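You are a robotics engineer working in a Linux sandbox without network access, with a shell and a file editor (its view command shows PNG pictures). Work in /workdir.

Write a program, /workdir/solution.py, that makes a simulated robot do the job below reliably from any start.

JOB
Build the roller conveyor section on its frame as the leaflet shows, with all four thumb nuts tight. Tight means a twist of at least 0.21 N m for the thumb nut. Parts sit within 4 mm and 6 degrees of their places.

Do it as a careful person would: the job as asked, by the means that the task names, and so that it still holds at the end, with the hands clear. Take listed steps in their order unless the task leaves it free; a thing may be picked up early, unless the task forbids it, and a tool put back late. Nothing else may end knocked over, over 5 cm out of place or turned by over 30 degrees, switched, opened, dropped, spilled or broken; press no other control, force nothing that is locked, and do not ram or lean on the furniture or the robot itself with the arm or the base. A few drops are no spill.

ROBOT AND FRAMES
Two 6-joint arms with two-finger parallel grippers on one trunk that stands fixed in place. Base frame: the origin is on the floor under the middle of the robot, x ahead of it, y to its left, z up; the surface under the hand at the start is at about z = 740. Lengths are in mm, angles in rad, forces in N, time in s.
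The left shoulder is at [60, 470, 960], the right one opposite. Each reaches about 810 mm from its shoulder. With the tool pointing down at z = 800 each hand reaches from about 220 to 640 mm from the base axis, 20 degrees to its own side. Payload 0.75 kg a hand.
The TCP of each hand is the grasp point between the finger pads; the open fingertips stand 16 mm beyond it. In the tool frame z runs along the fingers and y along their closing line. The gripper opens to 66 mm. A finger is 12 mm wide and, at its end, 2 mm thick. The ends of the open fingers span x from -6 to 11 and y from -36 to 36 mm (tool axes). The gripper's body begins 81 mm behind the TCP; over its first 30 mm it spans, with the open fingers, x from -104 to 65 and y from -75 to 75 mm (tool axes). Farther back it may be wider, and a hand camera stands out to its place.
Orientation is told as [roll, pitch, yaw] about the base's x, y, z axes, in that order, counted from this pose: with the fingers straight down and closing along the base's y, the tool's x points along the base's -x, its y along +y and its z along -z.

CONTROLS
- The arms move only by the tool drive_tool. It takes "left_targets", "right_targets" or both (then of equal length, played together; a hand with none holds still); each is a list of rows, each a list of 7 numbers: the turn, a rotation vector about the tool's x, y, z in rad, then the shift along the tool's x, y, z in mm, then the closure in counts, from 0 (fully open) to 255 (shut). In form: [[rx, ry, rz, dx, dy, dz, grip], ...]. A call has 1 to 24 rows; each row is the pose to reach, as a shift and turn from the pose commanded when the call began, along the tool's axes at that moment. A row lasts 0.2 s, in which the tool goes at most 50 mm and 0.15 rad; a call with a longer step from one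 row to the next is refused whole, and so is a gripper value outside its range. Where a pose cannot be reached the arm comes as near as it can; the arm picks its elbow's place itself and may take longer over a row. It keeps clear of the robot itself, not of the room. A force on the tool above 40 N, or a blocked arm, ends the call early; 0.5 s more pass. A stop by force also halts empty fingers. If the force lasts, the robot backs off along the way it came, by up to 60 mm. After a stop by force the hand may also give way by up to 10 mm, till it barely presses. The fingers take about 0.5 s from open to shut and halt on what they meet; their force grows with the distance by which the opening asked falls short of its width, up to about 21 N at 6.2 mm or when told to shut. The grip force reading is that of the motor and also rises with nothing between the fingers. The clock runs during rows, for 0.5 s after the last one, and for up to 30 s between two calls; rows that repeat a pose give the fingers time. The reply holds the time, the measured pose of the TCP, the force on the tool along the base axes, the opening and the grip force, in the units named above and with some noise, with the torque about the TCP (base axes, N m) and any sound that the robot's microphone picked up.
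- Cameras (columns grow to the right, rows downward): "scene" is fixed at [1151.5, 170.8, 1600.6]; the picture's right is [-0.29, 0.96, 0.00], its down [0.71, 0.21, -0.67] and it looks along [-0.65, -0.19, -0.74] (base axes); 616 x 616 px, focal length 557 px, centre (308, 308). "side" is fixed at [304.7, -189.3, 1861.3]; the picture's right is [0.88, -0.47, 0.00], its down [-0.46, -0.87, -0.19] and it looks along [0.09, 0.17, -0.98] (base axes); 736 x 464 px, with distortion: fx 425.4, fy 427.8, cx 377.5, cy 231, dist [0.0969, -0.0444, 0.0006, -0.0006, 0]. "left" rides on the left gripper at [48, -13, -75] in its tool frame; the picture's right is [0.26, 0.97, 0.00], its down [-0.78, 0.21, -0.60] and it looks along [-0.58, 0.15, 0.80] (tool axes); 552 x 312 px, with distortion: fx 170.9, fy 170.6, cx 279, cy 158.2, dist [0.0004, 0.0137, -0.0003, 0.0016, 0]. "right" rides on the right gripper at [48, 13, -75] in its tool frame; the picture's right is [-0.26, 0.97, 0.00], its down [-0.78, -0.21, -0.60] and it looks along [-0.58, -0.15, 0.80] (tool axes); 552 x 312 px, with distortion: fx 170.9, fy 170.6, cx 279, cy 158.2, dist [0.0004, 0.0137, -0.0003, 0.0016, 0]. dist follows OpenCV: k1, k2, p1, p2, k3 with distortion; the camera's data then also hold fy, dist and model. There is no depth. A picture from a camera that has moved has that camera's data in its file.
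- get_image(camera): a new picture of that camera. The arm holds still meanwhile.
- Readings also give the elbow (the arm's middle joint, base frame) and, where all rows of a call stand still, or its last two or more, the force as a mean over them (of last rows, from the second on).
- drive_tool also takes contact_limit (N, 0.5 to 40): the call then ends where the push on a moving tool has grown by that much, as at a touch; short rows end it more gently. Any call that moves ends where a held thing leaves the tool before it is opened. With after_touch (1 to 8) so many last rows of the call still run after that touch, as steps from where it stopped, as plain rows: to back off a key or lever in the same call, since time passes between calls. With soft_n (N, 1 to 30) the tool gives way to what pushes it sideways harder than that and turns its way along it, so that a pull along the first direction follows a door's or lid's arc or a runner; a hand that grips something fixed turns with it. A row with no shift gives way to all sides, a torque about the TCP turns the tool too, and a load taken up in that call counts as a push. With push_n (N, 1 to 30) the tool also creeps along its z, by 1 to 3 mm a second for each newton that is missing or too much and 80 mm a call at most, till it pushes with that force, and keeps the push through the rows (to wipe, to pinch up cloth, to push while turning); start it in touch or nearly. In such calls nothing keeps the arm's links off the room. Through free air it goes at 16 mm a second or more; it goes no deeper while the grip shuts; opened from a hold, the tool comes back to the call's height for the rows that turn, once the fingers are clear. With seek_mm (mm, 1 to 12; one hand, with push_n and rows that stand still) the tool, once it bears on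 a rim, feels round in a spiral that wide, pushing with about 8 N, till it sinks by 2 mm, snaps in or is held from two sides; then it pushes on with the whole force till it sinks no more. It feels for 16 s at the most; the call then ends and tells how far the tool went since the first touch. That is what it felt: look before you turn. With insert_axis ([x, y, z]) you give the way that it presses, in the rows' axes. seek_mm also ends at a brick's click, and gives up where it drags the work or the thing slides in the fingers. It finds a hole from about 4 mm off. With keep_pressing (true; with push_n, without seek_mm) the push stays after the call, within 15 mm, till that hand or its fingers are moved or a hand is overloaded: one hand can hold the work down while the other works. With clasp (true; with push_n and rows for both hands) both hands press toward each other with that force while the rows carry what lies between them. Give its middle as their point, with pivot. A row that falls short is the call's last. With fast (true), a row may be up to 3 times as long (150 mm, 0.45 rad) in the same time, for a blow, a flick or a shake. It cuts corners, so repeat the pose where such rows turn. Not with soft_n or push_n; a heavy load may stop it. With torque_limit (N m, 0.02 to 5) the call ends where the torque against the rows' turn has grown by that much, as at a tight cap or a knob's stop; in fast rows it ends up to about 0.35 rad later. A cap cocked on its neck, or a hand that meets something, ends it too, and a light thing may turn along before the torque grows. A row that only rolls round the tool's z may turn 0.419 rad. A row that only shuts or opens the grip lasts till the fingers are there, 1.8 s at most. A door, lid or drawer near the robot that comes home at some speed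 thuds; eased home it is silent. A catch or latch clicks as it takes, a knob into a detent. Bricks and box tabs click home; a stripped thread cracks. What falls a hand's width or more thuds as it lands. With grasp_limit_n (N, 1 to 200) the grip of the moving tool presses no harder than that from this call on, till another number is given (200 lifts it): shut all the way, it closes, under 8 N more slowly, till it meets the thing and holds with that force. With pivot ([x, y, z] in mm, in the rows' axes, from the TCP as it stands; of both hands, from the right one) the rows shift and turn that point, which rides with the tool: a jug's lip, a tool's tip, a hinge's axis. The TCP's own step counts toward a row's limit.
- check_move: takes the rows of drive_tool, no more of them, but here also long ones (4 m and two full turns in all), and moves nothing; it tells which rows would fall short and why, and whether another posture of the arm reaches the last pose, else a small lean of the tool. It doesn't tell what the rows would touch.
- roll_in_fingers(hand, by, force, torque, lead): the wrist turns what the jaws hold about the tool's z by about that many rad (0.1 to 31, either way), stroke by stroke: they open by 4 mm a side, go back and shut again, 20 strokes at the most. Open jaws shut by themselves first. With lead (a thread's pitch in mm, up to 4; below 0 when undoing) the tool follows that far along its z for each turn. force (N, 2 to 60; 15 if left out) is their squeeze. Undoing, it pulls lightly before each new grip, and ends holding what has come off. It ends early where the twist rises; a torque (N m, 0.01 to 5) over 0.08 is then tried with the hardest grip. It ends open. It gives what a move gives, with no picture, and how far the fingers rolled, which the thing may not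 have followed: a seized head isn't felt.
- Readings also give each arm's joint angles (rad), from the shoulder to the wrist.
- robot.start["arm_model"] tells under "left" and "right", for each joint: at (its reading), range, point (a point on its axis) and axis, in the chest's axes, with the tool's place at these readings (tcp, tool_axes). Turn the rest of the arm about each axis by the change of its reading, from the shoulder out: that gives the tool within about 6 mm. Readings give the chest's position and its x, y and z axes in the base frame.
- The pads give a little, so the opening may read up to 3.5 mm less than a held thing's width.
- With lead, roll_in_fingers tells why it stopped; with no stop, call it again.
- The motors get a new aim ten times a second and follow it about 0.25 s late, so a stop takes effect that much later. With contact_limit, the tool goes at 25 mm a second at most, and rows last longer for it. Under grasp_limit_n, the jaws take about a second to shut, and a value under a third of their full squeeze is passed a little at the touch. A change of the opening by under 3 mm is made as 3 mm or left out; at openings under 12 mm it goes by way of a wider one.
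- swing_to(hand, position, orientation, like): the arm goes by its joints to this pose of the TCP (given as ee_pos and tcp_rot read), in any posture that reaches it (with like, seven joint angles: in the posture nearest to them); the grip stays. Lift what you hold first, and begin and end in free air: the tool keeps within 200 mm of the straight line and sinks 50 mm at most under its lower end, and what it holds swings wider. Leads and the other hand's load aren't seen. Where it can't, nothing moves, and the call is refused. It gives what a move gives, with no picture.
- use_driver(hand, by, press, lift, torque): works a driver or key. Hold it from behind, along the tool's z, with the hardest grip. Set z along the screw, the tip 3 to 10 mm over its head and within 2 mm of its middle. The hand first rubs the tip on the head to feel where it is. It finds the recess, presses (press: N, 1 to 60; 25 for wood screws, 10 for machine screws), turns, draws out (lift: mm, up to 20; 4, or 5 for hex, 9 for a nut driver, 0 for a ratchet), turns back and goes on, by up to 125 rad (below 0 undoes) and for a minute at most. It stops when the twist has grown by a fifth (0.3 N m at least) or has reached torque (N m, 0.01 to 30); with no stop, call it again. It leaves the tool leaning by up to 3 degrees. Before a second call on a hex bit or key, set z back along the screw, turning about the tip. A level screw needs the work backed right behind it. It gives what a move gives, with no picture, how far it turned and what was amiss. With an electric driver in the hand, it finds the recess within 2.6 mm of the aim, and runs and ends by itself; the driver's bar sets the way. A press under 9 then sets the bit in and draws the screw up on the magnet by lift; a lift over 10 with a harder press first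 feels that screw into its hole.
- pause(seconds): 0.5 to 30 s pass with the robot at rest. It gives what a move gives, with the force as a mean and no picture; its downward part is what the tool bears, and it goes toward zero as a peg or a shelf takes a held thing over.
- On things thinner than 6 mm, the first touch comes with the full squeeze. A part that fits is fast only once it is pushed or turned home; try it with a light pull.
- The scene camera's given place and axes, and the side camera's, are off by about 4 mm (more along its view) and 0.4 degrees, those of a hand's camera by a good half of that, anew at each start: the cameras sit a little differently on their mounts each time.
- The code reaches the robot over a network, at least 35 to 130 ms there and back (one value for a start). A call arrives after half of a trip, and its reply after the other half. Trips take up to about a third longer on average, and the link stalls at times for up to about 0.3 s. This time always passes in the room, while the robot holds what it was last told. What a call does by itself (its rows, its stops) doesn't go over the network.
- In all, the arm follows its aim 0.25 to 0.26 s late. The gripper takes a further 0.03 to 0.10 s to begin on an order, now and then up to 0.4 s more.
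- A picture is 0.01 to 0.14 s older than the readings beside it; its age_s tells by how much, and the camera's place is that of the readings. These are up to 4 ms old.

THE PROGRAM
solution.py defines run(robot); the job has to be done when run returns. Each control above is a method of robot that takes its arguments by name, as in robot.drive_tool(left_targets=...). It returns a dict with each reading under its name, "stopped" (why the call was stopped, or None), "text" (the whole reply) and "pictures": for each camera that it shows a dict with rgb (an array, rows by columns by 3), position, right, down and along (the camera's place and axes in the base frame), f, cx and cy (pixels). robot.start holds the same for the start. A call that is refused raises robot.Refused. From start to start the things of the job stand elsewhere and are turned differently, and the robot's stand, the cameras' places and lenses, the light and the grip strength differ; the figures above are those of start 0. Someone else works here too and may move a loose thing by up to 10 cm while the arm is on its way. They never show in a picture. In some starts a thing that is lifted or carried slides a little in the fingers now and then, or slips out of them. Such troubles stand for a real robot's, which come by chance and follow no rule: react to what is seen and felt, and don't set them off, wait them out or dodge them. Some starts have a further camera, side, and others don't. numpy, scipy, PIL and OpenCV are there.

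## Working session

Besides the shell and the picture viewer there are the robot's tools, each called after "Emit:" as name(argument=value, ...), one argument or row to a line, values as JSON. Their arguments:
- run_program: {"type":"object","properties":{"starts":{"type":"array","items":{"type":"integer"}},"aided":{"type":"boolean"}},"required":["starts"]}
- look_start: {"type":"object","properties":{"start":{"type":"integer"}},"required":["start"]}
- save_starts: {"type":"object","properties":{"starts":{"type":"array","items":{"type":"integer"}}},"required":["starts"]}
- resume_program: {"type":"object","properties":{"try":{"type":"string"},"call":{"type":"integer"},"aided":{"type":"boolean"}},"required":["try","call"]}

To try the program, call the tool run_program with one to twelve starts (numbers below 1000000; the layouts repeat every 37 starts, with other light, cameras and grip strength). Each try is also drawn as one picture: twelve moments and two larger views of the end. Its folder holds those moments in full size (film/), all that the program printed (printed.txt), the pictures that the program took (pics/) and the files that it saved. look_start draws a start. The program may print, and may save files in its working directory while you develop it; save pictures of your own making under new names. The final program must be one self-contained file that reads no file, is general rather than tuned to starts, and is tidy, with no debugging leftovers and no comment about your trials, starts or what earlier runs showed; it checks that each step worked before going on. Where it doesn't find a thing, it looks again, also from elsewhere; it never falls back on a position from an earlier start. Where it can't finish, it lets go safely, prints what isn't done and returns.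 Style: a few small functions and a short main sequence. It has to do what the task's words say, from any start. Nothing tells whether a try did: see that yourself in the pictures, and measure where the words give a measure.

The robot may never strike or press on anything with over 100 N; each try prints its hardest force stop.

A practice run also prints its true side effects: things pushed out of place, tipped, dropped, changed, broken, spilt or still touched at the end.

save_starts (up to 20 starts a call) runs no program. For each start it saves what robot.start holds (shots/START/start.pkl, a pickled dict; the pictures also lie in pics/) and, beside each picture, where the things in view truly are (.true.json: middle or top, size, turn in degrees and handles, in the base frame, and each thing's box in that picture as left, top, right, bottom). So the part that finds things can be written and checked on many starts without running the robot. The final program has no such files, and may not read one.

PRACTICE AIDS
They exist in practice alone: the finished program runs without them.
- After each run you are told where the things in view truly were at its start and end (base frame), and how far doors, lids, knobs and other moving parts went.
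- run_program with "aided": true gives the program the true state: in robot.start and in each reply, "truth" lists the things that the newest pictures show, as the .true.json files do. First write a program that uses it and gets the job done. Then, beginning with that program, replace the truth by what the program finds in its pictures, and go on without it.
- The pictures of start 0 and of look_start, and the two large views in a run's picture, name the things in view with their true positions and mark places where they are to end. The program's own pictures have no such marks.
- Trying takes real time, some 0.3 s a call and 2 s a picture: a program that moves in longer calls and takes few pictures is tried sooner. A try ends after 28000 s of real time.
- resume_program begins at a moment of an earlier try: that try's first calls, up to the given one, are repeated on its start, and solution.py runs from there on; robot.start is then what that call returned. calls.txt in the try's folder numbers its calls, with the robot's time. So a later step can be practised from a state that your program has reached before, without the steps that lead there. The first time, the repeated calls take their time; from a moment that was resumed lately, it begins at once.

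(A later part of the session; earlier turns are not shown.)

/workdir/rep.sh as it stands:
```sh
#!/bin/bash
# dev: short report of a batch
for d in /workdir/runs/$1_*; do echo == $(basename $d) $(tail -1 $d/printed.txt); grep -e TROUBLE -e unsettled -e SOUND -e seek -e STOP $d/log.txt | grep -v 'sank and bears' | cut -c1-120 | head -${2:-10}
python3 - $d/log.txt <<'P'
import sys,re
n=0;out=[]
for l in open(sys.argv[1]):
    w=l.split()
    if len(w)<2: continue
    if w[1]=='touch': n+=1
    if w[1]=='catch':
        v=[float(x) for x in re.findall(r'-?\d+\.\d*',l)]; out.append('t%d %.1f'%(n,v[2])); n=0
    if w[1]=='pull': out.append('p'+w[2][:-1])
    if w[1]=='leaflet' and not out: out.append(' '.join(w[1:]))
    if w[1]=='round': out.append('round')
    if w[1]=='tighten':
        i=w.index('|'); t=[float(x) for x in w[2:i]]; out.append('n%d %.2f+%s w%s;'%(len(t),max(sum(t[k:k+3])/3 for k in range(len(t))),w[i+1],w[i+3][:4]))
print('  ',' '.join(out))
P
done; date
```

Emit:
run_program(
  starts=[144,146,147,148,149,150,151,152,153,154,155,156],
)

```text
start 144: the program ran to its end; ended at 1474 s after 891 calls; force stops 0; side effects: none; picture: runs/071_start144/film.png
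truly, at the start (base frame, mm): steel roller middle [393.0, 295.0, 761.0], turned 0.0 degrees; steel roller middle [501.0, 295.0, 761.0], turned 180.0 degrees; steel roller middle [549.0, 295.0, 761.0], turned 0.0 degrees; brake roller middle [445.0, 295.0, 761.0], turned 0.0 degrees; steel roller middle [653.0, 295.0, 761.0], turned 0.0 degrees; brake roller middle [601.0, 295.0, 761.0], turned 0.0 degrees; end stop middle [570.0, -365.0, 789.0], turned -90.0 degrees; guide bar middle [581.0, -473.0, 748.0], turned -178.0 degrees; guide bar middle [497.0, -269.0, 748.0], turned 162.0 degrees; thumb nut middle [350.0, 27.0, 748.0], turned -162.0 degrees; thumb nut middle [404.0, -64.0, 748.0], turned -136.0 degrees; thumb nut middle [337.0, 210.0, 748.0], turned -92.0 degrees; thumb nut middle [345.0, -79.0, 748.0], turned 59.0 degrees; conveyor frame middle [550.0, 0.0, 777.0], turned -90.0 degrees
truly, at the end (base frame, mm): steel roller middle [546.0, 34.0, 780.0], turned 90.0 degrees; steel roller middle [548.0, 84.0, 780.0], turned -90.0 degrees; steel roller middle [549.0, -65.0, 780.0], turned -90.0 degrees; brake roller middle [548.0, -114.0, 780.0], turned -90.0 degrees; steel roller middle [548.0, 135.0, 780.0], turned -90.0 degrees; brake roller middle [548.0, -16.0, 780.0], turned 90.0 degrees; end stop middle [548.0, -152.0, 791.0], turned -90.0 degrees; guide bar middle [637.0, 0.0, 796.0], turned 90.0 degrees; guide bar middle [459.0, 0.0, 796.0], turned 90.0 degrees; thumb nut middle [636.0, 110.0, 812.0], turned 9.0 degrees; thumb nut middle [637.0, -110.0, 812.0], turned 9.0 degrees; thumb nut middle [458.0, 110.0, 812.0], turned 30.0 degrees; thumb nut middle [459.0, -110.0, 812.0], turned -172.0 degrees
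calls 891 cpu 72

start 146: the program ran to its end; ended at 1677 s after 982 calls; force stops 0; side effects: none; picture: runs/071_start146/film.png
truly, at the start (base frame, mm): steel roller middle [393.0, 345.0, 761.0], turned 0.0 degrees; steel roller middle [501.0, 345.0, 761.0], turned 180.0 degrees; steel roller middle [549.0, 345.0, 761.0], turned 0.0 degrees; brake roller middle [445.0, 345.0, 761.0], turned 0.0 degrees; steel roller middle [653.0, 345.0, 761.0], turned 0.0 degrees; brake roller middle [601.0, 345.0, 761.0], turned 0.0 degrees; end stop middle [570.0, -315.0, 789.0], turned -90.0 degrees; guide bar middle [593.0, -388.0, 748.0], turned 4.0 degrees; guide bar middle [617.0, -221.0, 748.0], turned -21.0 degrees; thumb nut middle [324.0, -20.0, 748.0], turned -124.0 degrees; thumb nut middle [411.0, 93.0, 748.0], turned -105.0 degrees; thumb nut middle [347.0, 88.0, 748.0], turned 39.0 degrees; thumb nut middle [360.0, -181.0, 748.0], turned -148.0 degrees; conveyor frame middle [550.0, 50.0, 777.0], turned -90.0 degrees
truly, at the end (base frame, mm): steel roller middle [549.0, 83.0, 780.0], turned 90.0 degrees; steel roller middle [549.0, 133.0, 780.0], turned -91.0 degrees; steel roller middle [547.0, -17.0, 780.0], turned 90.0 degrees; brake roller middle [546.0, -67.0, 780.0], turned 90.0 degrees; steel roller middle [549.0, 183.0, 780.0], turned 90.0 degrees; brake roller middle [548.0, 33.0, 780.0], turned 90.0 degrees; end stop middle [547.0, -103.0, 791.0], turned -91.0 degrees; guide bar middle [637.0, 48.0, 796.0], turned -90.0 degrees; guide bar middle [460.0, 50.0, 796.0], turned 90.0 degrees; thumb nut middle [636.0, -62.0, 812.0], turned 22.0 degrees; thumb nut middle [460.0, 159.0, 812.0], turned -11.0 degrees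; thumb nut middle [638.0, 158.0, 812.0], turned -157.0 degrees; thumb nut middle [458.0, -61.0, 812.0], turned 11.0 degrees
Setback: the thumb nut has been moved
calls 982 cpu 81

start 147: the program ran to its end; ended at 1569 s after 978 calls; force stops 0; side effects: none; picture: runs/071_start147/film.png
truly, at the start (base frame, mm): steel roller middle [393.0, 245.0, 761.0], turned 0.0 degrees; steel roller middle [501.0, 245.0, 761.0], turned 180.0 degrees; steel roller middle [549.0, 245.0, 761.0], turned 0.0 degrees; brake roller middle [445.0, 245.0, 761.0], turned 0.0 degrees; steel roller middle [653.0, 245.0, 761.0], turned 0.0 degrees; brake roller middle [601.0, 245.0, 761.0], turned 0.0 degrees; end stop middle [570.0, -415.0, 789.0], turned -90.0 degrees; guide bar middle [540.0, -276.0, 748.0], turned 0.0 degrees; guide bar middle [533.0, -347.0, 748.0], turned 2.0 degrees; thumb nut middle [346.0, 58.0, 748.0], turned -3.0 degrees; thumb nut middle [336.0, -138.0, 748.0], turned -76.0 degrees; thumb nut middle [403.0, 15.0, 748.0], turned 46.0 degrees; thumb nut middle [396.0, -193.0, 748.0], turned 99.0 degrees; conveyor frame middle [550.0, -50.0, 777.0], turned -90.0 degrees
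truly, at the end (base frame, mm): steel roller middle [548.0, -16.0, 780.0], turned 90.0 degrees; steel roller middle [548.0, 34.0, 780.0], turned -90.0 degrees; steel roller middle [550.0, -116.0, 780.0], turned -90.0 degrees; brake roller middle [548.0, -165.0, 780.0], turned 90.0 degrees; steel roller middle [550.0, 84.0, 780.0], turned -90.0 degrees; brake roller middle [550.0, -66.0, 780.0], turned 90.0 degrees; end stop middle [548.0, -203.0, 791.0], turned -90.0 degrees; guide bar middle [461.0, -50.0, 796.0], turned -90.0 degrees; guide bar middle [638.0, -51.0, 796.0], turned -90.0 degrees; thumb nut middle [460.0, 60.0, 812.0], turned 132.0 degrees; thumb nut middle [638.0, -161.0, 812.0], turned 51.0 degrees; thumb nut middle [638.0, 59.0, 812.0], turned 174.0 degrees; thumb nut middle [460.0, -160.0, 812.0], turned -117.0 degrees
calls 978 cpu 71

start 148: the program ran to its end; ended at 1446 s after 879 calls; force stops 0; side effects: none; picture: runs/071_start148/film.png
truly, at the start (base frame, mm): steel roller middle [343.0, 345.0, 761.0], turned 0.0 degrees; steel roller middle [451.0, 345.0, 761.0], turned 180.0 degrees; steel roller middle [499.0, 345.0, 761.0], turned 0.0 degrees; brake roller middle [395.0, 345.0, 761.0], turned 0.0 degrees; steel roller middle [603.0, 345.0, 761.0], turned 0.0 degrees; brake roller middle [551.0, 345.0, 761.0], turned 0.0 degrees; end stop middle [520.0, -315.0, 789.0], turned -90.0 degrees; guide bar middle [720.0, -232.0, 748.0], turned 3.0 degrees; guide bar middle [557.0, -414.0, 748.0], turned -177.0 degrees; thumb nut middle [339.0, 141.0, 748.0], turned 167.0 degrees; thumb nut middle [344.0, -85.0, 748.0], turned 42.0 degrees; thumb nut middle [286.0, 61.0, 748.0], turned 13.0 degrees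; thumb nut middle [344.0, 204.0, 748.0], turned -88.0 degrees; conveyor frame middle [500.0, 50.0, 777.0], turned -90.0 degrees
truly, at the end (base frame, mm): steel roller middle [500.0, 84.0, 780.0], turned 90.0 degrees; steel roller middle [502.0, 135.0, 780.0], turned -90.0 degrees; steel roller middle [499.0, -16.0, 780.0], turned 90.0 degrees; brake roller middle [500.0, -66.0, 780.0], turned 90.0 degrees; steel roller middle [501.0, 184.0, 780.0], turned 90.0 degrees; brake roller middle [501.0, 34.0, 780.0], turned 90.0 degrees; end stop middle [499.0, -102.0, 791.0], turned -90.0 degrees; guide bar middle [590.0, 51.0, 796.0], turned 90.0 degrees; guide bar middle [412.0, 50.0, 796.0], turned 90.0 degrees; thumb nut middle [589.0, 160.0, 812.0], turned -48.0 degrees; thumb nut middle [411.0, -60.0, 812.0], turned -170.0 degrees; thumb nut middle [589.0, -60.0, 812.0], turned 123.0 degrees; thumb nut middle [411.0, 160.0, 812.0], turned 38.0 degrees
calls 879 cpu 70

start 149: the program ran to its end; ended at 1574 s after 958 calls; force stops 0; side effects: none; picture: runs/071_start149/film.png
truly, at the start (base frame, mm): steel roller middle [443.0, 345.0, 761.0], turned 0.0 degrees; steel roller middle [551.0, 345.0, 761.0], turned 180.0 degrees; steel roller middle [599.0, 345.0, 761.0], turned 0.0 degrees; brake roller middle [495.0, 345.0, 761.0], turned 0.0 degrees; steel roller middle [703.0, 345.0, 761.0], turned 0.0 degrees; brake roller middle [651.0, 345.0, 761.0], turned 0.0 degrees; end stop middle [620.0, -315.0, 789.0], turned -90.0 degrees; guide bar middle [607.0, -439.0, 748.0], turned -15.0 degrees; guide bar middle [591.0, -230.0, 748.0], turned 3.0 degrees; thumb nut middle [454.0, 165.0, 748.0], turned -177.0 degrees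; thumb nut middle [385.0, 358.0, 748.0], turned -147.0 degrees; thumb nut middle [432.0, -16.0, 748.0], turned 138.0 degrees; thumb nut middle [401.0, 149.0, 748.0], turned -158.0 degrees; conveyor frame middle [600.0, 50.0, 777.0], turned -90.0 degrees
truly, at the end (base frame, mm): steel roller middle [601.0, 86.0, 780.0], turned 90.0 degrees; steel roller middle [601.0, 136.0, 780.0], turned -90.0 degrees; steel roller middle [601.0, -14.0, 780.0], turned -90.0 degrees; brake roller middle [598.0, -65.0, 780.0], turned 90.0 degrees; steel roller middle [601.0, 186.0, 780.0], turned -90.0 degrees; brake roller middle [599.0, 36.0, 780.0], turned -90.0 degrees; end stop middle [599.0, -100.0, 791.0], turned -90.0 degrees; guide bar middle [689.0, 52.0, 796.0], turned -90.0 degrees; guide bar middle [511.0, 52.0, 796.0], turned -90.0 degrees; thumb nut middle [689.0, 161.0, 812.0], turned -33.0 degrees; thumb nut middle [511.0, 161.0, 812.0], turned -54.0 degrees; thumb nut middle [510.0, -59.0, 812.0], turned -12.0 degrees; thumb nut middle [688.0, -59.0, 812.0], turned -13.0 degrees
calls 958 cpu 73

start 150: the program ran to its end; ended at 1622 s after 969 calls; force stops 0; side effects: none; picture: runs/071_start150/film.png
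truly, at the start (base frame, mm): steel roller middle [393.0, 245.0, 761.0], turned 0.0 degrees; steel roller middle [501.0, 245.0, 761.0], turned 180.0 degrees; steel roller middle [549.0, 245.0, 761.0], turned 0.0 degrees; brake roller middle [445.0, 245.0, 761.0], turned 0.0 degrees; steel roller middle [653.0, 245.0, 761.0], turned 0.0 degrees; brake roller middle [601.0, 245.0, 761.0], turned 0.0 degrees; end stop middle [570.0, -415.0, 789.0], turned -90.0 degrees; guide bar middle [544.0, -286.0, 748.0], turned -1.0 degrees; guide bar middle [544.0, -354.0, 748.0], turned -177.0 degrees; thumb nut middle [333.0, 242.0, 748.0], turned 37.0 degrees; thumb nut middle [383.0, -22.0, 748.0], turned -139.0 degrees; thumb nut middle [403.0, -176.0, 748.0], turned -146.0 degrees; thumb nut middle [340.0, -199.0, 748.0], turned -173.0 degrees; conveyor frame middle [550.0, -50.0, 777.0], turned -90.0 degrees
truly, at the end (base frame, mm): steel roller middle [549.0, -12.0, 780.0], turned 90.0 degrees; steel roller middle [549.0, 38.0, 780.0], turned -89.0 degrees; steel roller middle [548.0, -111.0, 780.0], turned -90.0 degrees; brake roller middle [550.0, -161.0, 780.0], turned 90.0 degrees; steel roller middle [549.0, 88.0, 780.0], turned -90.0 degrees; brake roller middle [551.0, -63.0, 780.0], turned 90.0 degrees; end stop middle [551.0, -198.0, 791.0], turned -90.0 degrees; guide bar middle [462.0, -47.0, 796.0], turned -90.0 degrees; guide bar middle [640.0, -46.0, 796.0], turned 90.0 degrees; thumb nut middle [461.0, 63.0, 812.0], turned 158.0 degrees; thumb nut middle [639.0, 63.0, 812.0], turned 54.0 degrees; thumb nut middle [639.0, -157.0, 812.0], turned -2.0 degrees; thumb nut middle [461.0, -157.0, 812.0], turned -36.0 degrees
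Setback: the thumb nut has been moved
calls 969 cpu 77

start 151: the program ran to its end; ended at 1552 s after 918 calls; force stops 0; side effects: none; picture: runs/071_start151/film.png
truly, at the start (base frame, mm): steel roller middle [343.0, 345.0, 761.0], turned 0.0 degrees; steel roller middle [451.0, 345.0, 761.0], turned 180.0 degrees; steel roller middle [499.0, 345.0, 761.0], turned 0.0 degrees; brake roller middle [395.0, 345.0, 761.0], turned 0.0 degrees; steel roller middle [603.0, 345.0, 761.0], turned 0.0 degrees; brake roller middle [551.0, 345.0, 761.0], turned 0.0 degrees; end stop middle [520.0, -315.0, 789.0], turned -90.0 degrees; guide bar middle [459.0, -168.0, 748.0], turned -1.0 degrees; guide bar middle [584.0, -268.0, 748.0], turned 0.0 degrees; thumb nut middle [349.0, -115.0, 748.0], turned -140.0 degrees; thumb nut middle [327.0, 179.0, 748.0], turned -138.0 degrees; thumb nut middle [347.0, 64.0, 748.0], turned 86.0 degrees; thumb nut middle [298.0, -25.0, 748.0], turned -43.0 degrees; conveyor frame middle [500.0, 50.0, 777.0], turned -90.0 degrees
truly, at the end (base frame, mm): steel roller middle [500.0, 86.0, 780.0], turned 90.0 degrees; steel roller middle [501.0, 136.0, 780.0], turned -90.0 degrees; steel roller middle [499.0, -14.0, 780.0], turned 90.0 degrees; brake roller middle [500.0, -65.0, 780.0], turned 90.0 degrees; steel roller middle [501.0, 185.0, 780.0], turned 90.0 degrees; brake roller middle [502.0, 35.0, 780.0], turned 90.0 degrees; end stop middle [499.0, -101.0, 791.0], turned -91.0 degrees; guide bar middle [412.0, 52.0, 796.0], turned -90.0 degrees; guide bar middle [590.0, 52.0, 796.0], turned -90.0 degrees; thumb nut middle [589.0, -59.0, 812.0], turned -72.0 degrees; thumb nut middle [412.0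, 162.0, 812.0], turned -14.0 degrees; thumb nut middle [590.0, 161.0, 812.0], turned -126.0 degrees; thumb nut middle [411.0, -58.0, 812.0], turned 101.0 degrees
calls 918 cpu 62

start 152: the program ran to its end; ended at 1678 s after 974 calls; force stops 0; side effects: none; picture: runs/071_start152/film.png
truly, at the start (base frame, mm): steel roller middle [443.0, 245.0, 761.0], turned 0.0 degrees; steel roller middle [551.0, 245.0, 761.0], turned 180.0 degrees; steel roller middle [599.0, 245.0, 761.0], turned 0.0 degrees; brake roller middle [495.0, 245.0, 761.0], turned 0.0 degrees; steel roller middle [703.0, 245.0, 761.0], turned 0.0 degrees; brake roller middle [651.0, 245.0, 761.0], turned 0.0 degrees; end stop middle [620.0, -415.0, 789.0], turned -90.0 degrees; guide bar middle [590.0, -257.0, 748.0], turned 1.0 degrees; guide bar middle [639.0, -369.0, 748.0], turned -3.0 degrees; thumb nut middle [429.0, -57.0, 748.0], turned 66.0 degrees; thumb nut middle [412.0, 32.0, 748.0], turned 92.0 degrees; thumb nut middle [394.0, 102.0, 748.0], turned 81.0 degrees; thumb nut middle [407.0, -186.0, 748.0], turned -11.0 degrees; conveyor frame middle [600.0, -50.0, 777.0], turned -90.0 degrees
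truly, at the end (base frame, mm): steel roller middle [598.0, -15.0, 780.0], turned 90.0 degrees; steel roller middle [600.0, 36.0, 780.0], turned -90.0 degrees; steel roller middle [600.0, -114.0, 780.0], turned -90.0 degrees; brake roller middle [598.0, -65.0, 780.0], turned 90.0 degrees; steel roller middle [597.0, 86.0, 780.0], turned -90.0 degrees; brake roller middle [599.0, -164.0, 780.0], turned -90.0 degrees; end stop middle [600.0, -201.0, 791.0], turned -90.0 degrees; guide bar middle [511.0, -48.0, 796.0], turned -90.0 degrees; guide bar middle [689.0, -49.0, 796.0], turned 90.0 degrees; thumb nut middle [688.0, -159.0, 812.0], turned -172.0 degrees; thumb nut middle [688.0, 61.0, 812.0], turned -110.0 degrees; thumb nut middle [510.0, 61.0, 812.0], turned -148.0 degrees; thumb nut middle [510.0, -159.0, 812.0], turned 124.0 degrees
calls 974 cpu 82

start 153: the program ran to its end; ended at 1671 s after 998 calls; force stops 0; side effects: none; picture: runs/071_start153/film.png
truly, at the start (base frame, mm): steel roller middle [343.0, 345.0, 761.0], turned 0.0 degrees; steel roller middle [451.0, 345.0, 761.0], turned 180.0 degrees; steel roller middle [499.0, 345.0, 761.0], turned 0.0 degrees; brake roller middle [395.0, 345.0, 761.0], turned 0.0 degrees; steel roller middle [603.0, 345.0, 761.0], turned 0.0 degrees; brake roller middle [551.0, 345.0, 761.0], turned 0.0 degrees; end stop middle [520.0, -315.0, 789.0], turned -90.0 degrees; guide bar middle [489.0, -180.0, 748.0], turned 3.0 degrees; guide bar middle [464.0, -249.0, 748.0], turned 0.0 degrees; thumb nut middle [313.0, 223.0, 748.0], turned 33.0 degrees; thumb nut middle [644.0, 194.0, 748.0], turned -95.0 degrees; thumb nut middle [297.0, 95.0, 748.0], turned -7.0 degrees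; thumb nut middle [321.0, -8.0, 748.0], turned 89.0 degrees; conveyor frame middle [500.0, 50.0, 777.0], turned -90.0 degrees
truly, at the end (base frame, mm): steel roller middle [499.0, 85.0, 780.0], turned 90.0 degrees; steel roller middle [502.0, 136.0, 780.0], turned -90.0 degrees; steel roller middle [499.0, -15.0, 780.0], turned 90.0 degrees; brake roller middle [498.0, -65.0, 780.0], turned 90.0 degrees; steel roller middle [500.0, 185.0, 780.0], turned 90.0 degrees; brake roller middle [498.0, 35.0, 780.0], turned 90.0 degrees; end stop middle [498.0, -101.0, 791.0], turned -91.0 degrees; guide bar middle [411.0, 51.0, 796.0], turned -90.0 degrees; guide bar middle [589.0, 50.0, 796.0], turned -90.0 degrees; thumb nut middle [411.0, 161.0, 812.0], turned 160.0 degrees; thumb nut middle [589.0, 160.0, 812.0], turned 82.0 degrees; thumb nut middle [588.0, -60.0, 812.0], turned 165.0 degrees; thumb nut middle [410.0, -59.0, 812.0], turned -30.0 degrees
Setback: the thumb nut has been moved
Setback: the right arm was stopped: stopped in row 5 (right hand): the held thing left the tool; the commanded pose is now the measured one
calls 998 cpu 96

start 154: the program ran to its end; ended at 1933 s after 1164 calls; force stops 0; side effects: none; picture: runs/071_start154/film.png
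truly, at the start (base frame, mm): steel roller middle [343.0, 295.0, 761.0], turned 0.0 degrees; steel roller middle [451.0, 295.0, 761.0], turned 180.0 degrees; steel roller middle [499.0, 295.0, 761.0], turned 0.0 degrees; brake roller middle [395.0, 295.0, 761.0], turned 0.0 degrees; steel roller middle [603.0, 295.0, 761.0], turned 0.0 degrees; brake roller middle [551.0, 295.0, 761.0], turned 0.0 degrees; end stop middle [520.0, -365.0, 789.0], turned -90.0 degrees; guide bar middle [460.0, -220.0, 748.0], turned -4.0 degrees; guide bar middle [440.0, -310.0, 748.0], turned 1.0 degrees; thumb nut middle [340.0, -98.0, 748.0], turned 71.0 degrees; thumb nut middle [283.0, 26.0, 748.0], turned -17.0 degrees; thumb nut middle [326.0, -153.0, 748.0], turned 73.0 degrees; thumb nut middle [348.0, -38.0, 748.0], turned -17.0 degrees; conveyor frame middle [500.0, 0.0, 777.0], turned -90.0 degrees; conveyor leaflet middle [778.0, -120.0, 873.0], turned -84.0 degrees
truly, at the end (base frame, mm): steel roller middle [499.0, 32.0, 780.0], turned 90.0 degrees; steel roller middle [499.0, 83.0, 780.0], turned -90.0 degrees; steel roller middle [497.0, -67.0, 780.0], turned -90.0 degrees; brake roller middle [497.0, -118.0, 780.0], turned -90.0 degrees; steel roller middle [497.0, 132.0, 780.0], turned 90.0 degrees; brake roller middle [497.0, -18.0, 780.0], turned 90.0 degrees; end stop middle [497.0, -154.0, 791.0], turned -91.0 degrees; guide bar middle [409.0, -2.0, 796.0], turned -90.0 degrees; guide bar middle [588.0, -2.0, 796.0], turned -90.0 degrees; thumb nut middle [587.0, -113.0, 812.0], turned 175.0 degrees; thumb nut middle [410.0, 108.0, 812.0], turned 123.0 degrees; thumb nut middle [409.0, -112.0, 812.0], turned -103.0 degrees; thumb nut middle [588.0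, 107.0, 812.0], turned 107.0 degrees
Setback: the thumb nut has slid too far in the fingers
Setback: the thumb nut has slid too far in the fingers
Setback: the left hand has no room to hold the thumb nut at [438. 531. 748.]
calls 1164 cpu 87

start 155: the program ran to its end; ended at 1501 s after 889 calls; force stops 0; side effects: none; picture: runs/071_start155/film.png
truly, at the start (base frame, mm): steel roller middle [393.0, 295.0, 761.0], turned 0.0 degrees; steel roller middle [501.0, 295.0, 761.0], turned 180.0 degrees; steel roller middle [549.0, 295.0, 761.0], turned 0.0 degrees; brake roller middle [445.0, 295.0, 761.0], turned 0.0 degrees; steel roller middle [653.0, 295.0, 761.0], turned 0.0 degrees; brake roller middle [601.0, 295.0, 761.0], turned 0.0 degrees; end stop middle [570.0, -365.0, 789.0], turned -90.0 degrees; guide bar middle [561.0, -214.0, 748.0], turned 2.0 degrees; guide bar middle [498.0, -303.0, 748.0], turned 2.0 degrees; thumb nut middle [403.0, -142.0, 748.0], turned 174.0 degrees; thumb nut middle [340.0, 151.0, 748.0], turned -41.0 degrees; thumb nut middle [405.0, 64.0, 748.0], turned 120.0 degrees; thumb nut middle [357.0, -23.0, 748.0], turned -174.0 degrees; conveyor frame middle [550.0, 0.0, 777.0], turned -90.0 degrees
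truly, at the end (base frame, mm): steel roller middle [549.0, 35.0, 780.0], turned 90.0 degrees; steel roller middle [549.0, 85.0, 780.0], turned -90.0 degrees; steel roller middle [550.0, -65.0, 780.0], turned 90.0 degrees; brake roller middle [548.0, -114.0, 780.0], turned -90.0 degrees; steel roller middle [548.0, 135.0, 780.0], turned -90.0 degrees; brake roller middle [549.0, -15.0, 780.0], turned 90.0 degrees; end stop middle [549.0, -151.0, 791.0], turned -90.0 degrees; guide bar middle [460.0, 1.0, 796.0], turned -90.0 degrees; guide bar middle [637.0, 0.0, 796.0], turned -90.0 degrees; thumb nut middle [459.0, -110.0, 812.0], turned -31.0 degrees; thumb nut middle [459.0, 110.0, 812.0], turned 64.0 degrees; thumb nut middle [637.0, 111.0, 812.0], turned -112.0 degrees; thumb nut middle [637.0, -109.0, 812.0], turned -60.0 degrees
calls 889 cpu 73

start 156: the program ran to its end; ended at 1773 s after 1045 calls; force stops 0; side effects: none; picture: runs/071_start156/film.png
truly, at the start (base frame, mm): steel roller middle [393.0, 245.0, 761.0], turned 0.0 degrees; steel roller middle [501.0, 245.0, 761.0], turned 180.0 degrees; steel roller middle [549.0, 245.0, 761.0], turned 0.0 degrees; brake roller middle [445.0, 245.0, 761.0], turned 0.0 degrees; steel roller middle [653.0, 245.0, 761.0], turned 0.0 degrees; brake roller middle [601.0, 245.0, 761.0], turned 0.0 degrees; end stop middle [570.0, -415.0, 789.0], turned -90.0 degrees; guide bar middle [487.0, -273.0, 748.0], turned 5.0 degrees; guide bar middle [535.0, -342.0, 748.0], turned 2.0 degrees; thumb nut middle [388.0, -6.0, 748.0], turned -80.0 degrees; thumb nut middle [407.0, 123.0, 748.0], turned 178.0 degrees; thumb nut middle [371.0, -73.0, 748.0], turned -31.0 degrees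; thumb nut middle [333.0, 36.0, 748.0], turned -26.0 degrees; conveyor frame middle [550.0, -50.0, 777.0], turned -90.0 degrees
truly, at the end (base frame, mm): steel roller middle [549.0, -14.0, 780.0], turned 90.0 degrees; steel roller middle [549.0, 36.0, 780.0], turned -90.0 degrees; steel roller middle [548.0, -113.0, 780.0], turned -90.0 degrees; brake roller middle [549.0, -164.0, 780.0], turned 90.0 degrees; steel roller middle [549.0, 86.0, 780.0], turned 90.0 degrees; brake roller middle [551.0, -64.0, 780.0], turned 90.0 degrees; end stop middle [549.0, -201.0, 791.0], turned -90.0 degrees; guide bar middle [460.0, -49.0, 796.0], turned -90.0 degrees; guide bar middle [639.0, -48.0, 796.0], turned -90.0 degrees; thumb nut middle [638.0, -159.0, 812.0], turned 102.0 degrees; thumb nut middle [460.0, 61.0, 812.0], turned -76.0 degrees; thumb nut middle [460.0, -159.0, 812.0], turned 118.0 degrees; thumb nut middle [638.0, 61.0, 812.0], turned 134.0 degrees
Setback: the thumb nut has slid too far in the fingers
calls 1045 cpu 76
```

```bash
cd /workdir && ./rep.sh 071; grep -n -B14 -A25 'no room' runs/071_start154/log.txt | cut -c1-170
```

```text
== 071_start144 calls 891 cpu 72
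   leaflet [811.4 84.9] -6.91 300.00 p-0.4 t3 6.3 p5.5 n13 0.37+0.01 w28.6; p-0.3 t3 6.4 p6.7 n13 0.39+0.05 w28.1; p0.0 t3 6.2 p6.4 n13 0.36+0.08 w28.1; p1.8 t3 6.1 p7.6 n12 0.36+0.02 w28.8;
== 071_start146 calls 982 cpu 81
130 TROUBLE the thumb nut has been moved
476 seek [ 1.2 -2.  -1.9]
   leaflet [819.5 129. ] -2.33 290.00 p-1.9 t4 6.6 p7.1 n20 0.37+0.05 w28.1; p-0.0 t3 6.4 p6.4 n12 0.35+0.01 w28.4; p-1.6 t3 6.6 p6.1 n17 0.30+0.08 w28.1; p-3.0 t5 6.4 p5.9 n12 0.35+0.04 w28.1;
== 071_start147 calls 978 cpu 71
   leaflet [835.9 36.8] -6.88 300.00 p-0.2 t3 6.3 p5.9 n12 0.41+-0.02 w28.2; p0.3 t3 6.1 p7.4 n19 0.36+-0.00 w28.2; p-1.1 t3 6.4 p6.6 n11 0.37+0.03 w28.4; p-2.0 t3 6.2 p7.2 n12 0.34+0.02 w28.0;
== 071_start148 calls 879 cpu 70
481 unsettled right [ 0.  -0.4 -0.1 -2.7 -0.9 -1.1] [38.9 47.5 67.   0.8  0.8 -1.2] 0.00
   leaflet [795.7 139. ] 11.37 250.00 round p0.4 t3 6.4 p6.8 n13 0.35+0.00 w28.1; p-0.0 t3 6.7 p6.7 n14 0.39+0.03 w28.8; p-0.2 t3 6.3 p7.1 n13 0.32+0.03 w28.1; p0.8 t3 6.3 p5.3 n12 0.32+0.03 w28.8;
== 071_start149 calls 958 cpu 73
   leaflet [918.8 86.9] -6.33 350.00 p-0.8 t3 6.2 p6.6 n14 0.34+0.04 w28.3; p0.3 t3 6.2 p6.8 n12 0.33+0.01 w28.3; p-1.5 t3 6.2 p7.5 n13 0.34+0.03 w28.3; p-0.7 t4 6.3 p6.1 n14 0.35+0.01 w28.3;
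== 071_start150 calls 969 cpu 77
811 TROUBLE the thumb nut has been moved
   leaflet [ 856. -133.1] -2.91 300.00 p-1.6 t4 5.0 p6.5 n12 0.33+0.04 w28.3; p0.1 t3 6.1 p6.8 n15 0.32+0.05 w28.3; p-1.8 t3 6.4 p8.0 n13 0.34+0.03 w28.3; p1.1 t3 6.4 p7.5 n13 0.36+0.02 w28.3;
== 071_start151 calls 918 cpu 62
   leaflet [778.7 -5.6] -0.41 250.00 p-0.1 t3 6.4 p7.0 n11 0.33+0.03 w28.9; p-0.2 t3 6.4 p7.0 n11 0.34+0.03 w27.9; p0.5 t3 6.1 p6.1 n13 0.38+0.01 w28.5; p-1.4 t3 5.9 p6.8 n13 0.37+0.03 w27.9;
== 071_start152 calls 974 cpu 82
   leaflet [893.5 0.6] -11.67 350.00 p-1.5 t3 6.4 p7.0 n16 0.38+0.08 w27.9; p0.1 t3 6.2 p7.4 n12 0.36+0.06 w27.9; p1.0 t3 6.4 p5.7 n17 0.38+0.04 w27.9; p-2.6 t4 6.5 p2.3 n12 0.36+0.06 w28.9;
== 071_start153 calls 998 cpu 96
87 TROUBLE the thumb nut has been moved
515 STOP drive_tool stopped in row 5 (right hand): the held thing left the tool; the commanded pose is now the
515 TROUBLE the right arm was stopped: stopped in row 5 (right hand): the held thing left the tool; the commanded pose i
   leaflet [804. 78.5] 2.43 260.00 p0.4 t3 6.4 p7.0 n13 0.36+0.06 w28.1; p-0.2 t3 6.0 p5.5 n13 0.34+0.01 w28.1; p-0.6 t3 5.9 p7.0 n17 0.30+0.07 w28.1; p-1.7 t3 6.2 p7.8 n14 0.35+0.03 w28.1;
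== 071_start154 calls 1164 cpu 87
343 unsettled left [-0.6  0.5 -0.5  5.8  5.8 -9.5] [63.  60.  41.8 -0.1  1.1 -2. ] 0.00
893 TROUBLE the thumb nut has slid too far in the fingers
981 TROUBLE the thumb nut has slid too far in the fingers
981 TROUBLE the left hand has no room to hold the thumb nut at [438. 531. 748.]
   leaflet [ 779.6 -112.2] 7.21 250.00 p-1.1 t4 4.9 p6.7 n21 0.29+0.03 w28.5; p0.0 t3 5.8 p7.9 n24 0.30+0.03 w28.9; p-1.8 t3 6.5 p6.0 n18 0.28+0.04 w28.5; p-2.0 t3 14.0 p-1.0 t3 6.6 p-0.0 p-0.0 p-4.0 t6 6.8 p1.3 p1.5 p0.9 t5 7.4 p6.9 n16 0.30+0.03 w28.5;
== 071_start155 calls 889 cpu 73
   leaflet [843. 80.2] 4.87 300.00 p-0.6 t3 6.3 p6.6 n11 0.34+0.04 w28.1; p-0.2 t3 6.3 p6.9 n14 0.40+0.03 w27.9; p-4.4 t4 6.5 p7.5 n13 0.33+0.00 w28.2; p0.3 t3 6.6 p6.9 n13 0.35+0.01 w28.9;
== 071_start156 calls 1045 cpu 76
379 seek [ 0.  -0.8 -1.2]
418 seek [ 1.2  0.7 -0.5]
486 seek [-1.2 -1.3 -1.2]
668 TROUBLE the thumb nut has slid too far in the fingers
   leaflet [832.9 -27.6] -8.79 300.00 p-1.0 t3 6.2 p5.3 n12 0.35+0.07 w28.1; p1.7 t4 6.0 p7.1 n14 0.38+0.01 w28.1; p-1.4 t4 6.3 p4.9 n15 0.36+0.05 w28.1; p0.4 t3 6.7 p7.1 n13 0.33+0.03 w28.1;
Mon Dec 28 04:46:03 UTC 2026
254-958 pull -4.06 2.00 [ 1.9 -3. ]
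255-960 touch [-0.9  1.3] [-0.5 -0.4  9.8]
256-961 touch [0.3 1.9] [-0.5  4.1  6.8]
257-961 catch [-0.5  4.1  6.8]
258-963 pull 1.33 5.90 [ 1.5 -1.2]
259-965 pull 1.59 5.70 [ 0.1 -1. ]
260-978 held (0.10 6) (0.08 5) [-0.   0.   0.   0.6 -0.1 -0.8]
261-978 held (0.59 36) (0.57 35) [0.  0.  0.  3.7 0.2 4.4]
262-978 SLID thumb nut 11 71
263-979 line [-0.4 -0.3 18. ] 0.72
264-980 touch [-5.1 -2.1] [-3.3 -2.6  6.2]
265-981 touch [5.1 2.1] [6.1 0.9 8.6]
266-981 gauged [ 0.   0.   0.   0.1 -1.   9.9] [ 0.4 -0.9] [ 1.4 -0.9]
267-981 TROUBLE the thumb nut has slid too far in the fingers
268:981 TROUBLE the left hand has no room to hold the thumb nut at [438. 531. 748.]
269-996 seated guide bar 1.00 [-0.4 -0.  -0.   0.3  0.   0.3] [380.6 -47.1]
270-996 seated thumb nut 0.83 [-0.1  0.3  0.   0.9 -0.  -0.3] [380.6 -47.1]
271-996 seated guide bar 0.94 [-0.3  0.1 -0.2 -0.8  0.  -0.6] [380.6 -47.1]
272-996 seated thumb nut 0.62 [ 0.3 -0.   0.  -0.1 -0.6 -0.2] [380.6 -47.1]
273-996 seated thumb nut 0.00 [ 0. -0.  0.  0. -0.  0.] [380.6 -47.1]
274-996 seated steel roller 0.00 [ 0. -0.  0. -0. -0.  0.] [380.6 -47.1]
275-996 seated steel roller 0.00 [ 0. -0.  0.  0.  0. -0.] [380.6 -47.1]
276-996 seated steel roller 0.78 [ 0.   0.7  0.   0.6 -0.2 -0.1] [380.6 -47.1]
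277-996 seated brake roller 0.52 [ 0.   0.1  0.3 -0.   0.  -0. ] [380.6 -47.1]
278-996 seated brake roller 0.57 [-0.   0.3 -0.9 -1.  -1.3 -0.9] [380.6 -47.1]
279-996 seated end stop 0.81 [-0.4  0.1 -0.1  0.5  0.4  0.1] [380.6 -47.1]
280-996 seated steel roller 0.68 [ 0.   0.7 -0.2  0.8 -0.3  0.2] [380.6 -47.1]
281-998 seated thumb nut 0.54 [-0.1 -0.1 -0.  -0.5 -0.8  1.3] [380.7 -47.4]
282-998 seated steel roller 1.00 [-0.  -0.  -0.2 -0.4 -0.4  0.2] [380.7 -47.4]
283-998 seated steel roller 0.93 [-0.  -0.  -0.2 -1.  -0.9 -0.1] [380.7 -47.4]
284-1019 leaflet [ 779.6 -112.2] 7.21 250.00
285-1019 FIT thumb nut [ 89. 110.] left 3.3 0.00 [ 0.   0.  11.5]
286-1023 sight thumb nut 0.89 [-0.   0.   0.   0.1 -0.9 -0.1]
287-1029 still thumb nut 0.89 [-0.  -0.  -0.  -0.2 -0.   0. ]
288-1039 held (0.55 33) (0.53 32) [-0.  -0.   0.   0.1  0.4 -0.6]
289-1039 held (0.66 40) (0.68 43) [-0.   0.   0.   2.4  1.  -2.9]
290-1039 SLID thumb nut 65 83
291-1041 line [ 0.1  0.3 17.4] 0.69
292-1042 touch [-5.1 -2.2] [-6.3  0.6  6.2]
293-1043 touch [5.1 2.2] [6.3 2.3 6.6]
```

```bash
cd /workdir && for d in runs/071_*; do echo == $d $(grep -c firm $d/log.txt); grep -B2 -A7 SLID $d/log.txt | grep -v -e seated -e FIT | cut -c1-110; done | head -150
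```

```text
== runs/071_start144 11
672 held (0.47 29) (0.46 28) [ 0.  -0.  -0.   0.8 -0.2 -1. ]
672 held (0.57 35) (0.60 38) [-0.   0.   0.   2.6  0.3 -2.9]
672 SLID thumb nut 57 73
675 line [-0.3  0.  17.1] 1.31
676 touch [-5.5 -0.5] [-3.3 -1.   6.9]
677 touch [5.5 0.5] [ 6.8 -0.1  8.6]
677 gauged [-0.   0.   0.   0.7 -0.  -0.8] [ 0.1 -1. ] [ 1.8 -0.5]
677 free
678 pull 0.01 6.20 [ 0.5 -0.5]
680 touch [-1.8  0.5] [-0.6  1.5  6.2]
--
791 held (0.49 31) (0.48 30) [ 0.  -0.  -0.   0.7 -0.  -0.1]
791 held (0.59 37) (0.65 41) [ 0.   0.   0.   3.2  0.8 -2.9]
791 SLID thumb nut 61 78
792 line [ 0.2  0.1 17.6] 0.99
793 touch [-4.9 -2.5] [-4.7 -3.3  6.4]
794 touch [4.9 2.5] [4.3 1.5 8.7]
794 gauged [ 0.   0.   0.   1.9  0.4 -1.5] [ 0.5 -0.9] [-0.2 -0.9]
794 free
795 pull 1.82 6.10 [-0.5  0.1]
797 touch [0.2 0.9] [-0.7  1.   6.1]
== runs/071_start146 13
== runs/071_start147 13
388 held (0.51 41) (0.26 11) [ 0.  -0.5 -0.3 -0.9 -0.  -0.4]
388 held (0.49 40) (0.72 29) [-0.   0.2 -0.2 -2.9 -0.2 -4.9]
388 SLID brake roller 52 69
394 line [ 0.3 -0.6 30.9] 0.87
395 lower 15.00 [-0.1  1.4 12.8]
396 lower 5.00 [-1.9  0.7  3.4]
397 lower -5.00 [-0.8 -0.7  1.7]
408 sight end stop 0.76 [-0.   0.   0.   1.4  0.1 -0.1]
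== runs/071_start148 13
== runs/071_start149 11
298 held (0.71 36) (0.65 28) [ 0.   0.3  0.1  0.3 -0.2 -0.4]
298 held (0.80 41) (0.98 42) [ 0.   2.6  0.5 -0.4  0.1 -3. ]
298 SLID steel roller 64 83
300 line [-0.2  0.3 31.3] 1.74
301 lower 15.00 [ 0.2  0.  13.9]
302 lower 5.00 [-0.1  0.1  4.5]
303 lower -5.00 [ 2.3 -0.2 -1. ]
313 sight brake roller 0.79 [-0.  -0.  -0.3 -1.3  0.4 -0.2]
--
557 held (0.19 12) (0.21 13) [ 0.   0.   0.   0.3 -0.   0.1]
557 held (0.55 34) (0.56 35) [ 0.   0.   0.   1.8 -0.6 -6.3]
557 SLID thumb nut 25 69
558 line [ 0.2  0.4 18.1] 1.88
559 touch [ 2.3 -5. ] [ 2.8 -3.9  6.7]
560 touch [-2.3  5. ] [-2.3  5.6  8.6]
560 gauged [ 0.   0.   0.   0.4 -0.3 -5.3] [0.9 0.4] [0.3 0.8]
560 free
561 pull -0.81 7.50 [0.2 0.9]
563 touch [-0.3 -0.8] [-0.9 -0.1  6.2]
== runs/071_start150 14
== runs/071_start151 12
802 held (0.49 30) (0.49 30) [-0.   0.   0.   0.6  0.6 -0.9]
802 held (0.63 40) (0.52 33) [-0.   0.   0.   3.2  1.1 -5.9]
802 SLID thumb nut 60 73
808 line [ 0.6 -0.7 19.5] 0.97
809 touch [-4.7 -2.9] [-4.4 -2.7  3. ]
810 touch [4.7 2.8] [4.8 1.7 8.9]
810 gauged [-0.   0.   0.  -0.4  0.3 -0.7] [ 0.5 -0.9] [ 0.2 -0.5]
810 free
811 pull -1.44 5.10 [0.6 0.2]
813 touch [-0.2  0.5] [0.1 0.4 5.9]
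== runs/071_start152 13
190 held (0.58 33) (0.26 9) [-0.   0.  -0.1 -1.2 -0.1 -1.2]
190 held (0.69 38) (0.89 33) [-0.   4.  -0.  -0.5 -0.1 -0.7]
190 SLID steel roller 42 71
197 line [-0.4 -0.3 31.1] 0.86
198 lower 15.00 [-1.6  3.7  9.7]
199 lower 5.00 [0.  0.3 4. ]
200 lower -5.00 [ 1.2  0.2 -0. ]
210 sight steel roller 0.77 [-0.  -0.  -0.5  0.   2.3 -0.1]
--
225 held (0.55 32) (0.21 6) [-0.  -0.3  0.   0.  -0.1  0.3]
225 held (0.66 38) (0.50 14) [ 0.   0.2  0.  -0.  -0.1 -3.9]
225 SLID steel roller 38 52
228 line [-0.1  0.4 30.4] 0.95
229 lower 15.00 [-1.1  0.8 12.4]
230 lower 5.00 [-1.   1.   3.6]
231 lower -5.00 [-0.6 -0.3  0.8]
241 sight steel roller 0.84 [-0.  -0.   0.5 -0.3  1.3 -0.2]
== runs/071_start153 11
629 held (0.48 30) (0.47 29) [-0.   0.   0.   0.6 -0.1 -0.7]
629 held (0.61 38) (0.58 36) [ 0.  -0.   0.   2.1 -0.3 -2. ]
629 SLID thumb nut 59 74
630 line [-0.   0.2 17.7] 1.71
631 touch [ 3.3 -4.4] [ 3.1 -3.1  7.5]
632 touch [-3.3  4.4] [-3.1  5.9  7.9]
632 gauged [ 0.  -0.   0.   1.1  0.   0.4] [0.8 0.6] [-0.   1.4]
632 free
633 pull 0.46 6.90 [0.3 0.7]
635 touch [ 0.  -1.4] [-0.9 -1.   6.4]
--
795 held (0.53 33) (0.52 32) [-0.   0.   0.   0.7 -0.1 -0.6]
795 held (0.65 41) (0.60 38) [-0.   0.   0.   2.9  1.1 -4.7]
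795 SLID thumb nut 65 79
800 line [-0.8 -0.3 17.6] 1.73
801 touch [-5.3 -1.4] [-4.5 -2.8  4.2]
802 touch [5.3 1.4] [ 7.4 -0.3  8.3]
802 gauged [-0.   0.   0.   0.1  0.3  0.5] [ 0.2 -1. ] [ 1.5 -1.6]
802 free
803 pull -0.66 8.20 [ 0.8 -0.4]
805 touch [-1.5  1.6] [-0.8  0.2  5.9]
== runs/071_start154 14
841 held (0.48 30) (0.48 30) [ 0.  -0.   0.   0.9  0.2 -0.9]
841 held (0.63 39) (0.62 39) [ 0.   0.   0.   2.4  0.4 -2.5]
841 SLID thumb nut 60 78
842 line [-0.7 -0.2 17.4] 0.70
843 touch [-5.1 -2.1] [-1.3  1.3  4.1]
844 touch [5.1 2.1] [ 1.4 -1.9  8.8]
844 gauged [ 0.   0.   0.  -0.6 -0.4  2.1] [ 0.4 -0.9] [ 0.1 -0.3]
844 free
845 pull -2.05 4.80 [ 1.9 -1.1]
847 touch [-0.1  0.3] [ 0.9  0.4 14. ]
--
887 held (0.10 6) (0.12 7) [-0.   0.   0.  -0.4  0.5 -0.2]
887 held (0.53 33) (0.60 37) [ 0.  -0.   0.   6.9  0.8  3.4]
887 SLID thumb nut 13 70
891 line [ 0.5  0.4 19. ] 0.68
892 touch [-5.1 -2.1] [-4.5 -3.1  6.9]
893 touch [5.1 2.1] [5.3 1.7 9.1]
893 gauged [ 0.   0.   0.   4.  -0.   6.4] [ 0.4 -0.9] [ 0.4 -0.7]
893 TROUBLE the thumb nut has slid too far in the fingers
--
978 held (0.10 6) (0.08 5) [-0.   0.   0.   0.6 -0.1 -0.8]
978 held (0.59 36) (0.57 35) [0.  0.  0.  3.7 0.2 4.4]
978 SLID thumb nut 11 71
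979 line [-0.4 -0.3 18. ] 0.72
980 touch [-5.1 -2.1] [-3.3 -2.6  6.2]
981 touch [5.1 2.1] [6.1 0.9 8.6]
981 gauged [ 0.   0.   0.   0.1 -1.   9.9] [ 0.4 -0.9] [ 1.4 -0.9]
981 TROUBLE the thumb nut has slid too far in the fingers
981 TROUBLE the left hand has no room to hold the thumb nut at [438. 531. 748.]
--
1039 held (0.55 33) (0.53 32) [-0.  -0.   0.   0.1  0.4 -0.6]
1039 held (0.66 40) (0.68 43) [-0.   0.   0.   2.4  1.  -2.9]
1039 SLID thumb nut 65 83
1041 line [ 0.1  0.3 17.4] 0.69
1042 touch [-5.1 -2.2] [-6.3  0.6  6.2]
1043 touch [5.1 2.2] [6.3 2.3 6.6]
1043 gauged [-0.   0.   0.  -0.3  0.1  1.9] [ 0.4 -0.9] [0.  1.5]
1043 free
1044 pull 0.92 6.80 [-0.4  0.2]
1046 touch [-0.  -1.5] [-0.2 -1.4  7.4]
== runs/071_start155 13
== runs/071_start156 14
667 held (0.19 12) (0.18 11) [ 0.   0.   0.  -0.3 -0.3 -0.6]
667 held (0.48 30) (0.48 30) [ 0.1 10.2 -0.  -0.5  0.1 -7.5]
```

```bash
cd /workdir && awk '$1>=825 && $1<=1075' runs/071_start154/log.txt | grep -v seated | cut -c1-130; awk '$1>=660 && $1<=720' runs/071_start156/log.txt | grep -v seated | cut -c1-130
```

```text
827 still thumb nut 0.68 [ 0.  -0.  -0.  -0.1 -0.2  0.1]
841 held (0.48 30) (0.48 30) [ 0.  -0.   0.   0.9  0.2 -0.9]
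841 held (0.63 39) (0.62 39) [ 0.   0.   0.   2.4  0.4 -2.5]
841 SLID thumb nut 60 78
842 line [-0.7 -0.2 17.4] 0.70
843 touch [-5.1 -2.1] [-1.3  1.3  4.1]
844 touch [5.1 2.1] [ 1.4 -1.9  8.8]
844 gauged [ 0.   0.   0.  -0.6 -0.4  2.1] [ 0.4 -0.9] [ 0.1 -0.3]
844 free
845 pull -2.05 4.80 [ 1.9 -1.1]
847 touch [-0.1  0.3] [ 0.9  0.4 14. ]
847 catch [ 0.9  0.4 14. ]
858 held (0.52 32) (0.49 31) [-0.   0.   0.  -0.1  0.2 -2.5]
858 held (0.60 37) (0.54 34) [-0.  -0.   0.   1.7  0.6 -5. ]
858 firm thumb nut 63 71
864 line [ 0.3  0.8 17.1] 0.73
865 touch [-5.1 -2.1] [-3.8 -3.4  7.8]
866 touch [5.1 2.1] [7.1 2.8 7.7]
866 gauged [ 0.   0.   0.  -1.9 -0.5  1.5] [ 0.4 -0.9] [ 1.6 -0.3]
866 free
867 pull -1.02 6.10 [ 0.2 -1. ]
869 touch [-1.6  0.3] [-3.5  1.5  6.6]
869 catch [-3.5  1.5  6.6]
871 pull -0.06 7.50 [ 0.5 -0.3]
873 pull -0.07 5.90 [ 1.4 -1.1]
887 held (0.10 6) (0.12 7) [-0.   0.   0.  -0.4  0.5 -0.2]
887 held (0.53 33) (0.60 37) [ 0.  -0.   0.   6.9  0.8  3.4]
887 SLID thumb nut 13 70
891 line [ 0.5  0.4 19. ] 0.68
892 touch [-5.1 -2.1] [-4.5 -3.1  6.9]
893 touch [5.1 2.1] [5.3 1.7 9.1]
893 gauged [ 0.   0.   0.   4.  -0.   6.4] [ 0.4 -0.9] [ 0.4 -0.7]
893 TROUBLE the thumb nut has slid too far in the fingers
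932 leaflet [ 779.6 -112.2] 7.21 250.00
932 FIT thumb nut [ 89. 110.] left 3.3 0.00 [ 0.   0.  11.5]
936 sight thumb nut 0.88 [-0.   0.   0.   0.5 -1.  -0. ]
940 still thumb nut 0.64 [ 0.  -0.  -0.  -0.1 -0.1  0. ]
951 held (0.65 41) (0.65 41) [ 0.   0.   0.   1.4  0.3 -2. ]
951 held (0.67 42) (0.68 43) [-0.   0.  -0.   1.7  0.4 -2.5]
951 firm thumb nut 82 85
955 line [ 0.3 -0.  18.9] 0.70
956 touch [-5.1 -2.1] [-4.6 -2.8  6.4]
957 touch [5.1 2.1] [6.3 0.3 5.4]
957 gauged [ 0.   0.   0.  -1.8 -0.7  2.9] [ 0.4 -0.9] [ 0.9 -1.3]
957 free
958 pull -4.06 2.00 [ 1.9 -3. ]
960 touch [-0.9  1.3] [-0.5 -0.4  9.8]
961 touch [0.3 1.9] [-0.5  4.1  6.8]
961 catch [-0.5  4.1  6.8]
963 pull 1.33 5.90 [ 1.5 -1.2]
965 pull 1.59 5.70 [ 0.1 -1. ]
978 held (0.10 6) (0.08 5) [-0.   0.   0.   0.6 -0.1 -0.8]
978 held (0.59 36) (0.57 35) [0.  0.  0.  3.7 0.2 4.4]
978 SLID thumb nut 11 71
979 line [-0.4 -0.3 18. ] 0.72
980 touch [-5.1 -2.1] [-3.3 -2.6  6.2]
981 touch [5.1 2.1] [6.1 0.9 8.6]
981 gauged [ 0.   0.   0.   0.1 -1.   9.9] [ 0.4 -0.9] [ 1.4 -0.9]
981 TROUBLE the thumb nut has slid too far in the fingers
981 TROUBLE the left hand has no room to hold the thumb nut at [438. 531. 748.]
1019 leaflet [ 779.6 -112.2] 7.21 250.00
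1019 FIT thumb nut [ 89. 110.] left 3.3 0.00 [ 0.   0.  11.5]
1023 sight thumb nut 0.89 [-0.   0.   0.   0.1 -0.9 -0.1]
1029 still thumb nut 0.89 [-0.  -0.  -0.  -0.2 -0.   0. ]
1039 held (0.55 33) (0.53 32) [-0.  -0.   0.   0.1  0.4 -0.6]
1039 held (0.66 40) (0.68 43) [-0.   0.   0.   2.4  1.  -2.9]
1039 SLID thumb nut 65 83
1041 line [ 0.1  0.3 17.4] 0.69
1042 touch [-5.1 -2.2] [-6.3  0.6  6.2]
1043 touch [5.1 2.2] [6.3 2.3 6.6]
1043 gauged [-0.   0.   0.  -0.3  0.1  1.9] [ 0.4 -0.9] [0.  1.5]
1043 free
1044 pull 0.92 6.80 [-0.4  0.2]
1046 touch [-0.  -1.5] [-0.2 -1.4  7.4]
1046 catch [-0.2 -1.4  7.4]
1048 pull 6.99 16.50 [-2.   1.4]
1057 stroke 5.29 0.04 28.90 [-0.6  0.4  4. ]
1063 stroke 4.18 0.03 28.50 [ 0.2 -0.2  5.7]
1068 stroke 3.07 0.03 28.50 [-0.   0.1  5.1]
1074 stroke 1.95 0.04 28.90 [ 0.5 -0.4  1.4]
667 held (0.19 12) (0.18 11) [ 0.   0.   0.  -0.3 -0.3 -0.6]
667 held (0.48 30) (0.48 30) [ 0.1 10.2 -0.  -0.5  0.1 -7.5]
667 SLID thumb nut 23 60
668 line [ 0.3 -0.2 18.8] 1.18
668 TROUBLE the thumb nut has slid too far in the fingers
705 leaflet [833.  -37.6] -8.79 300.00
705 FIT thumb nut [  89. -110.] right 2.2 0.00 [ 0.   0.  11.5]
708 sight thumb nut 0.62 [ 0.   0.   0.  -0.9 -0.  -0. ]
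713 still thumb nut 0.56 [ 0.   0.   0.   0.1 -0.1 -0.1]
```

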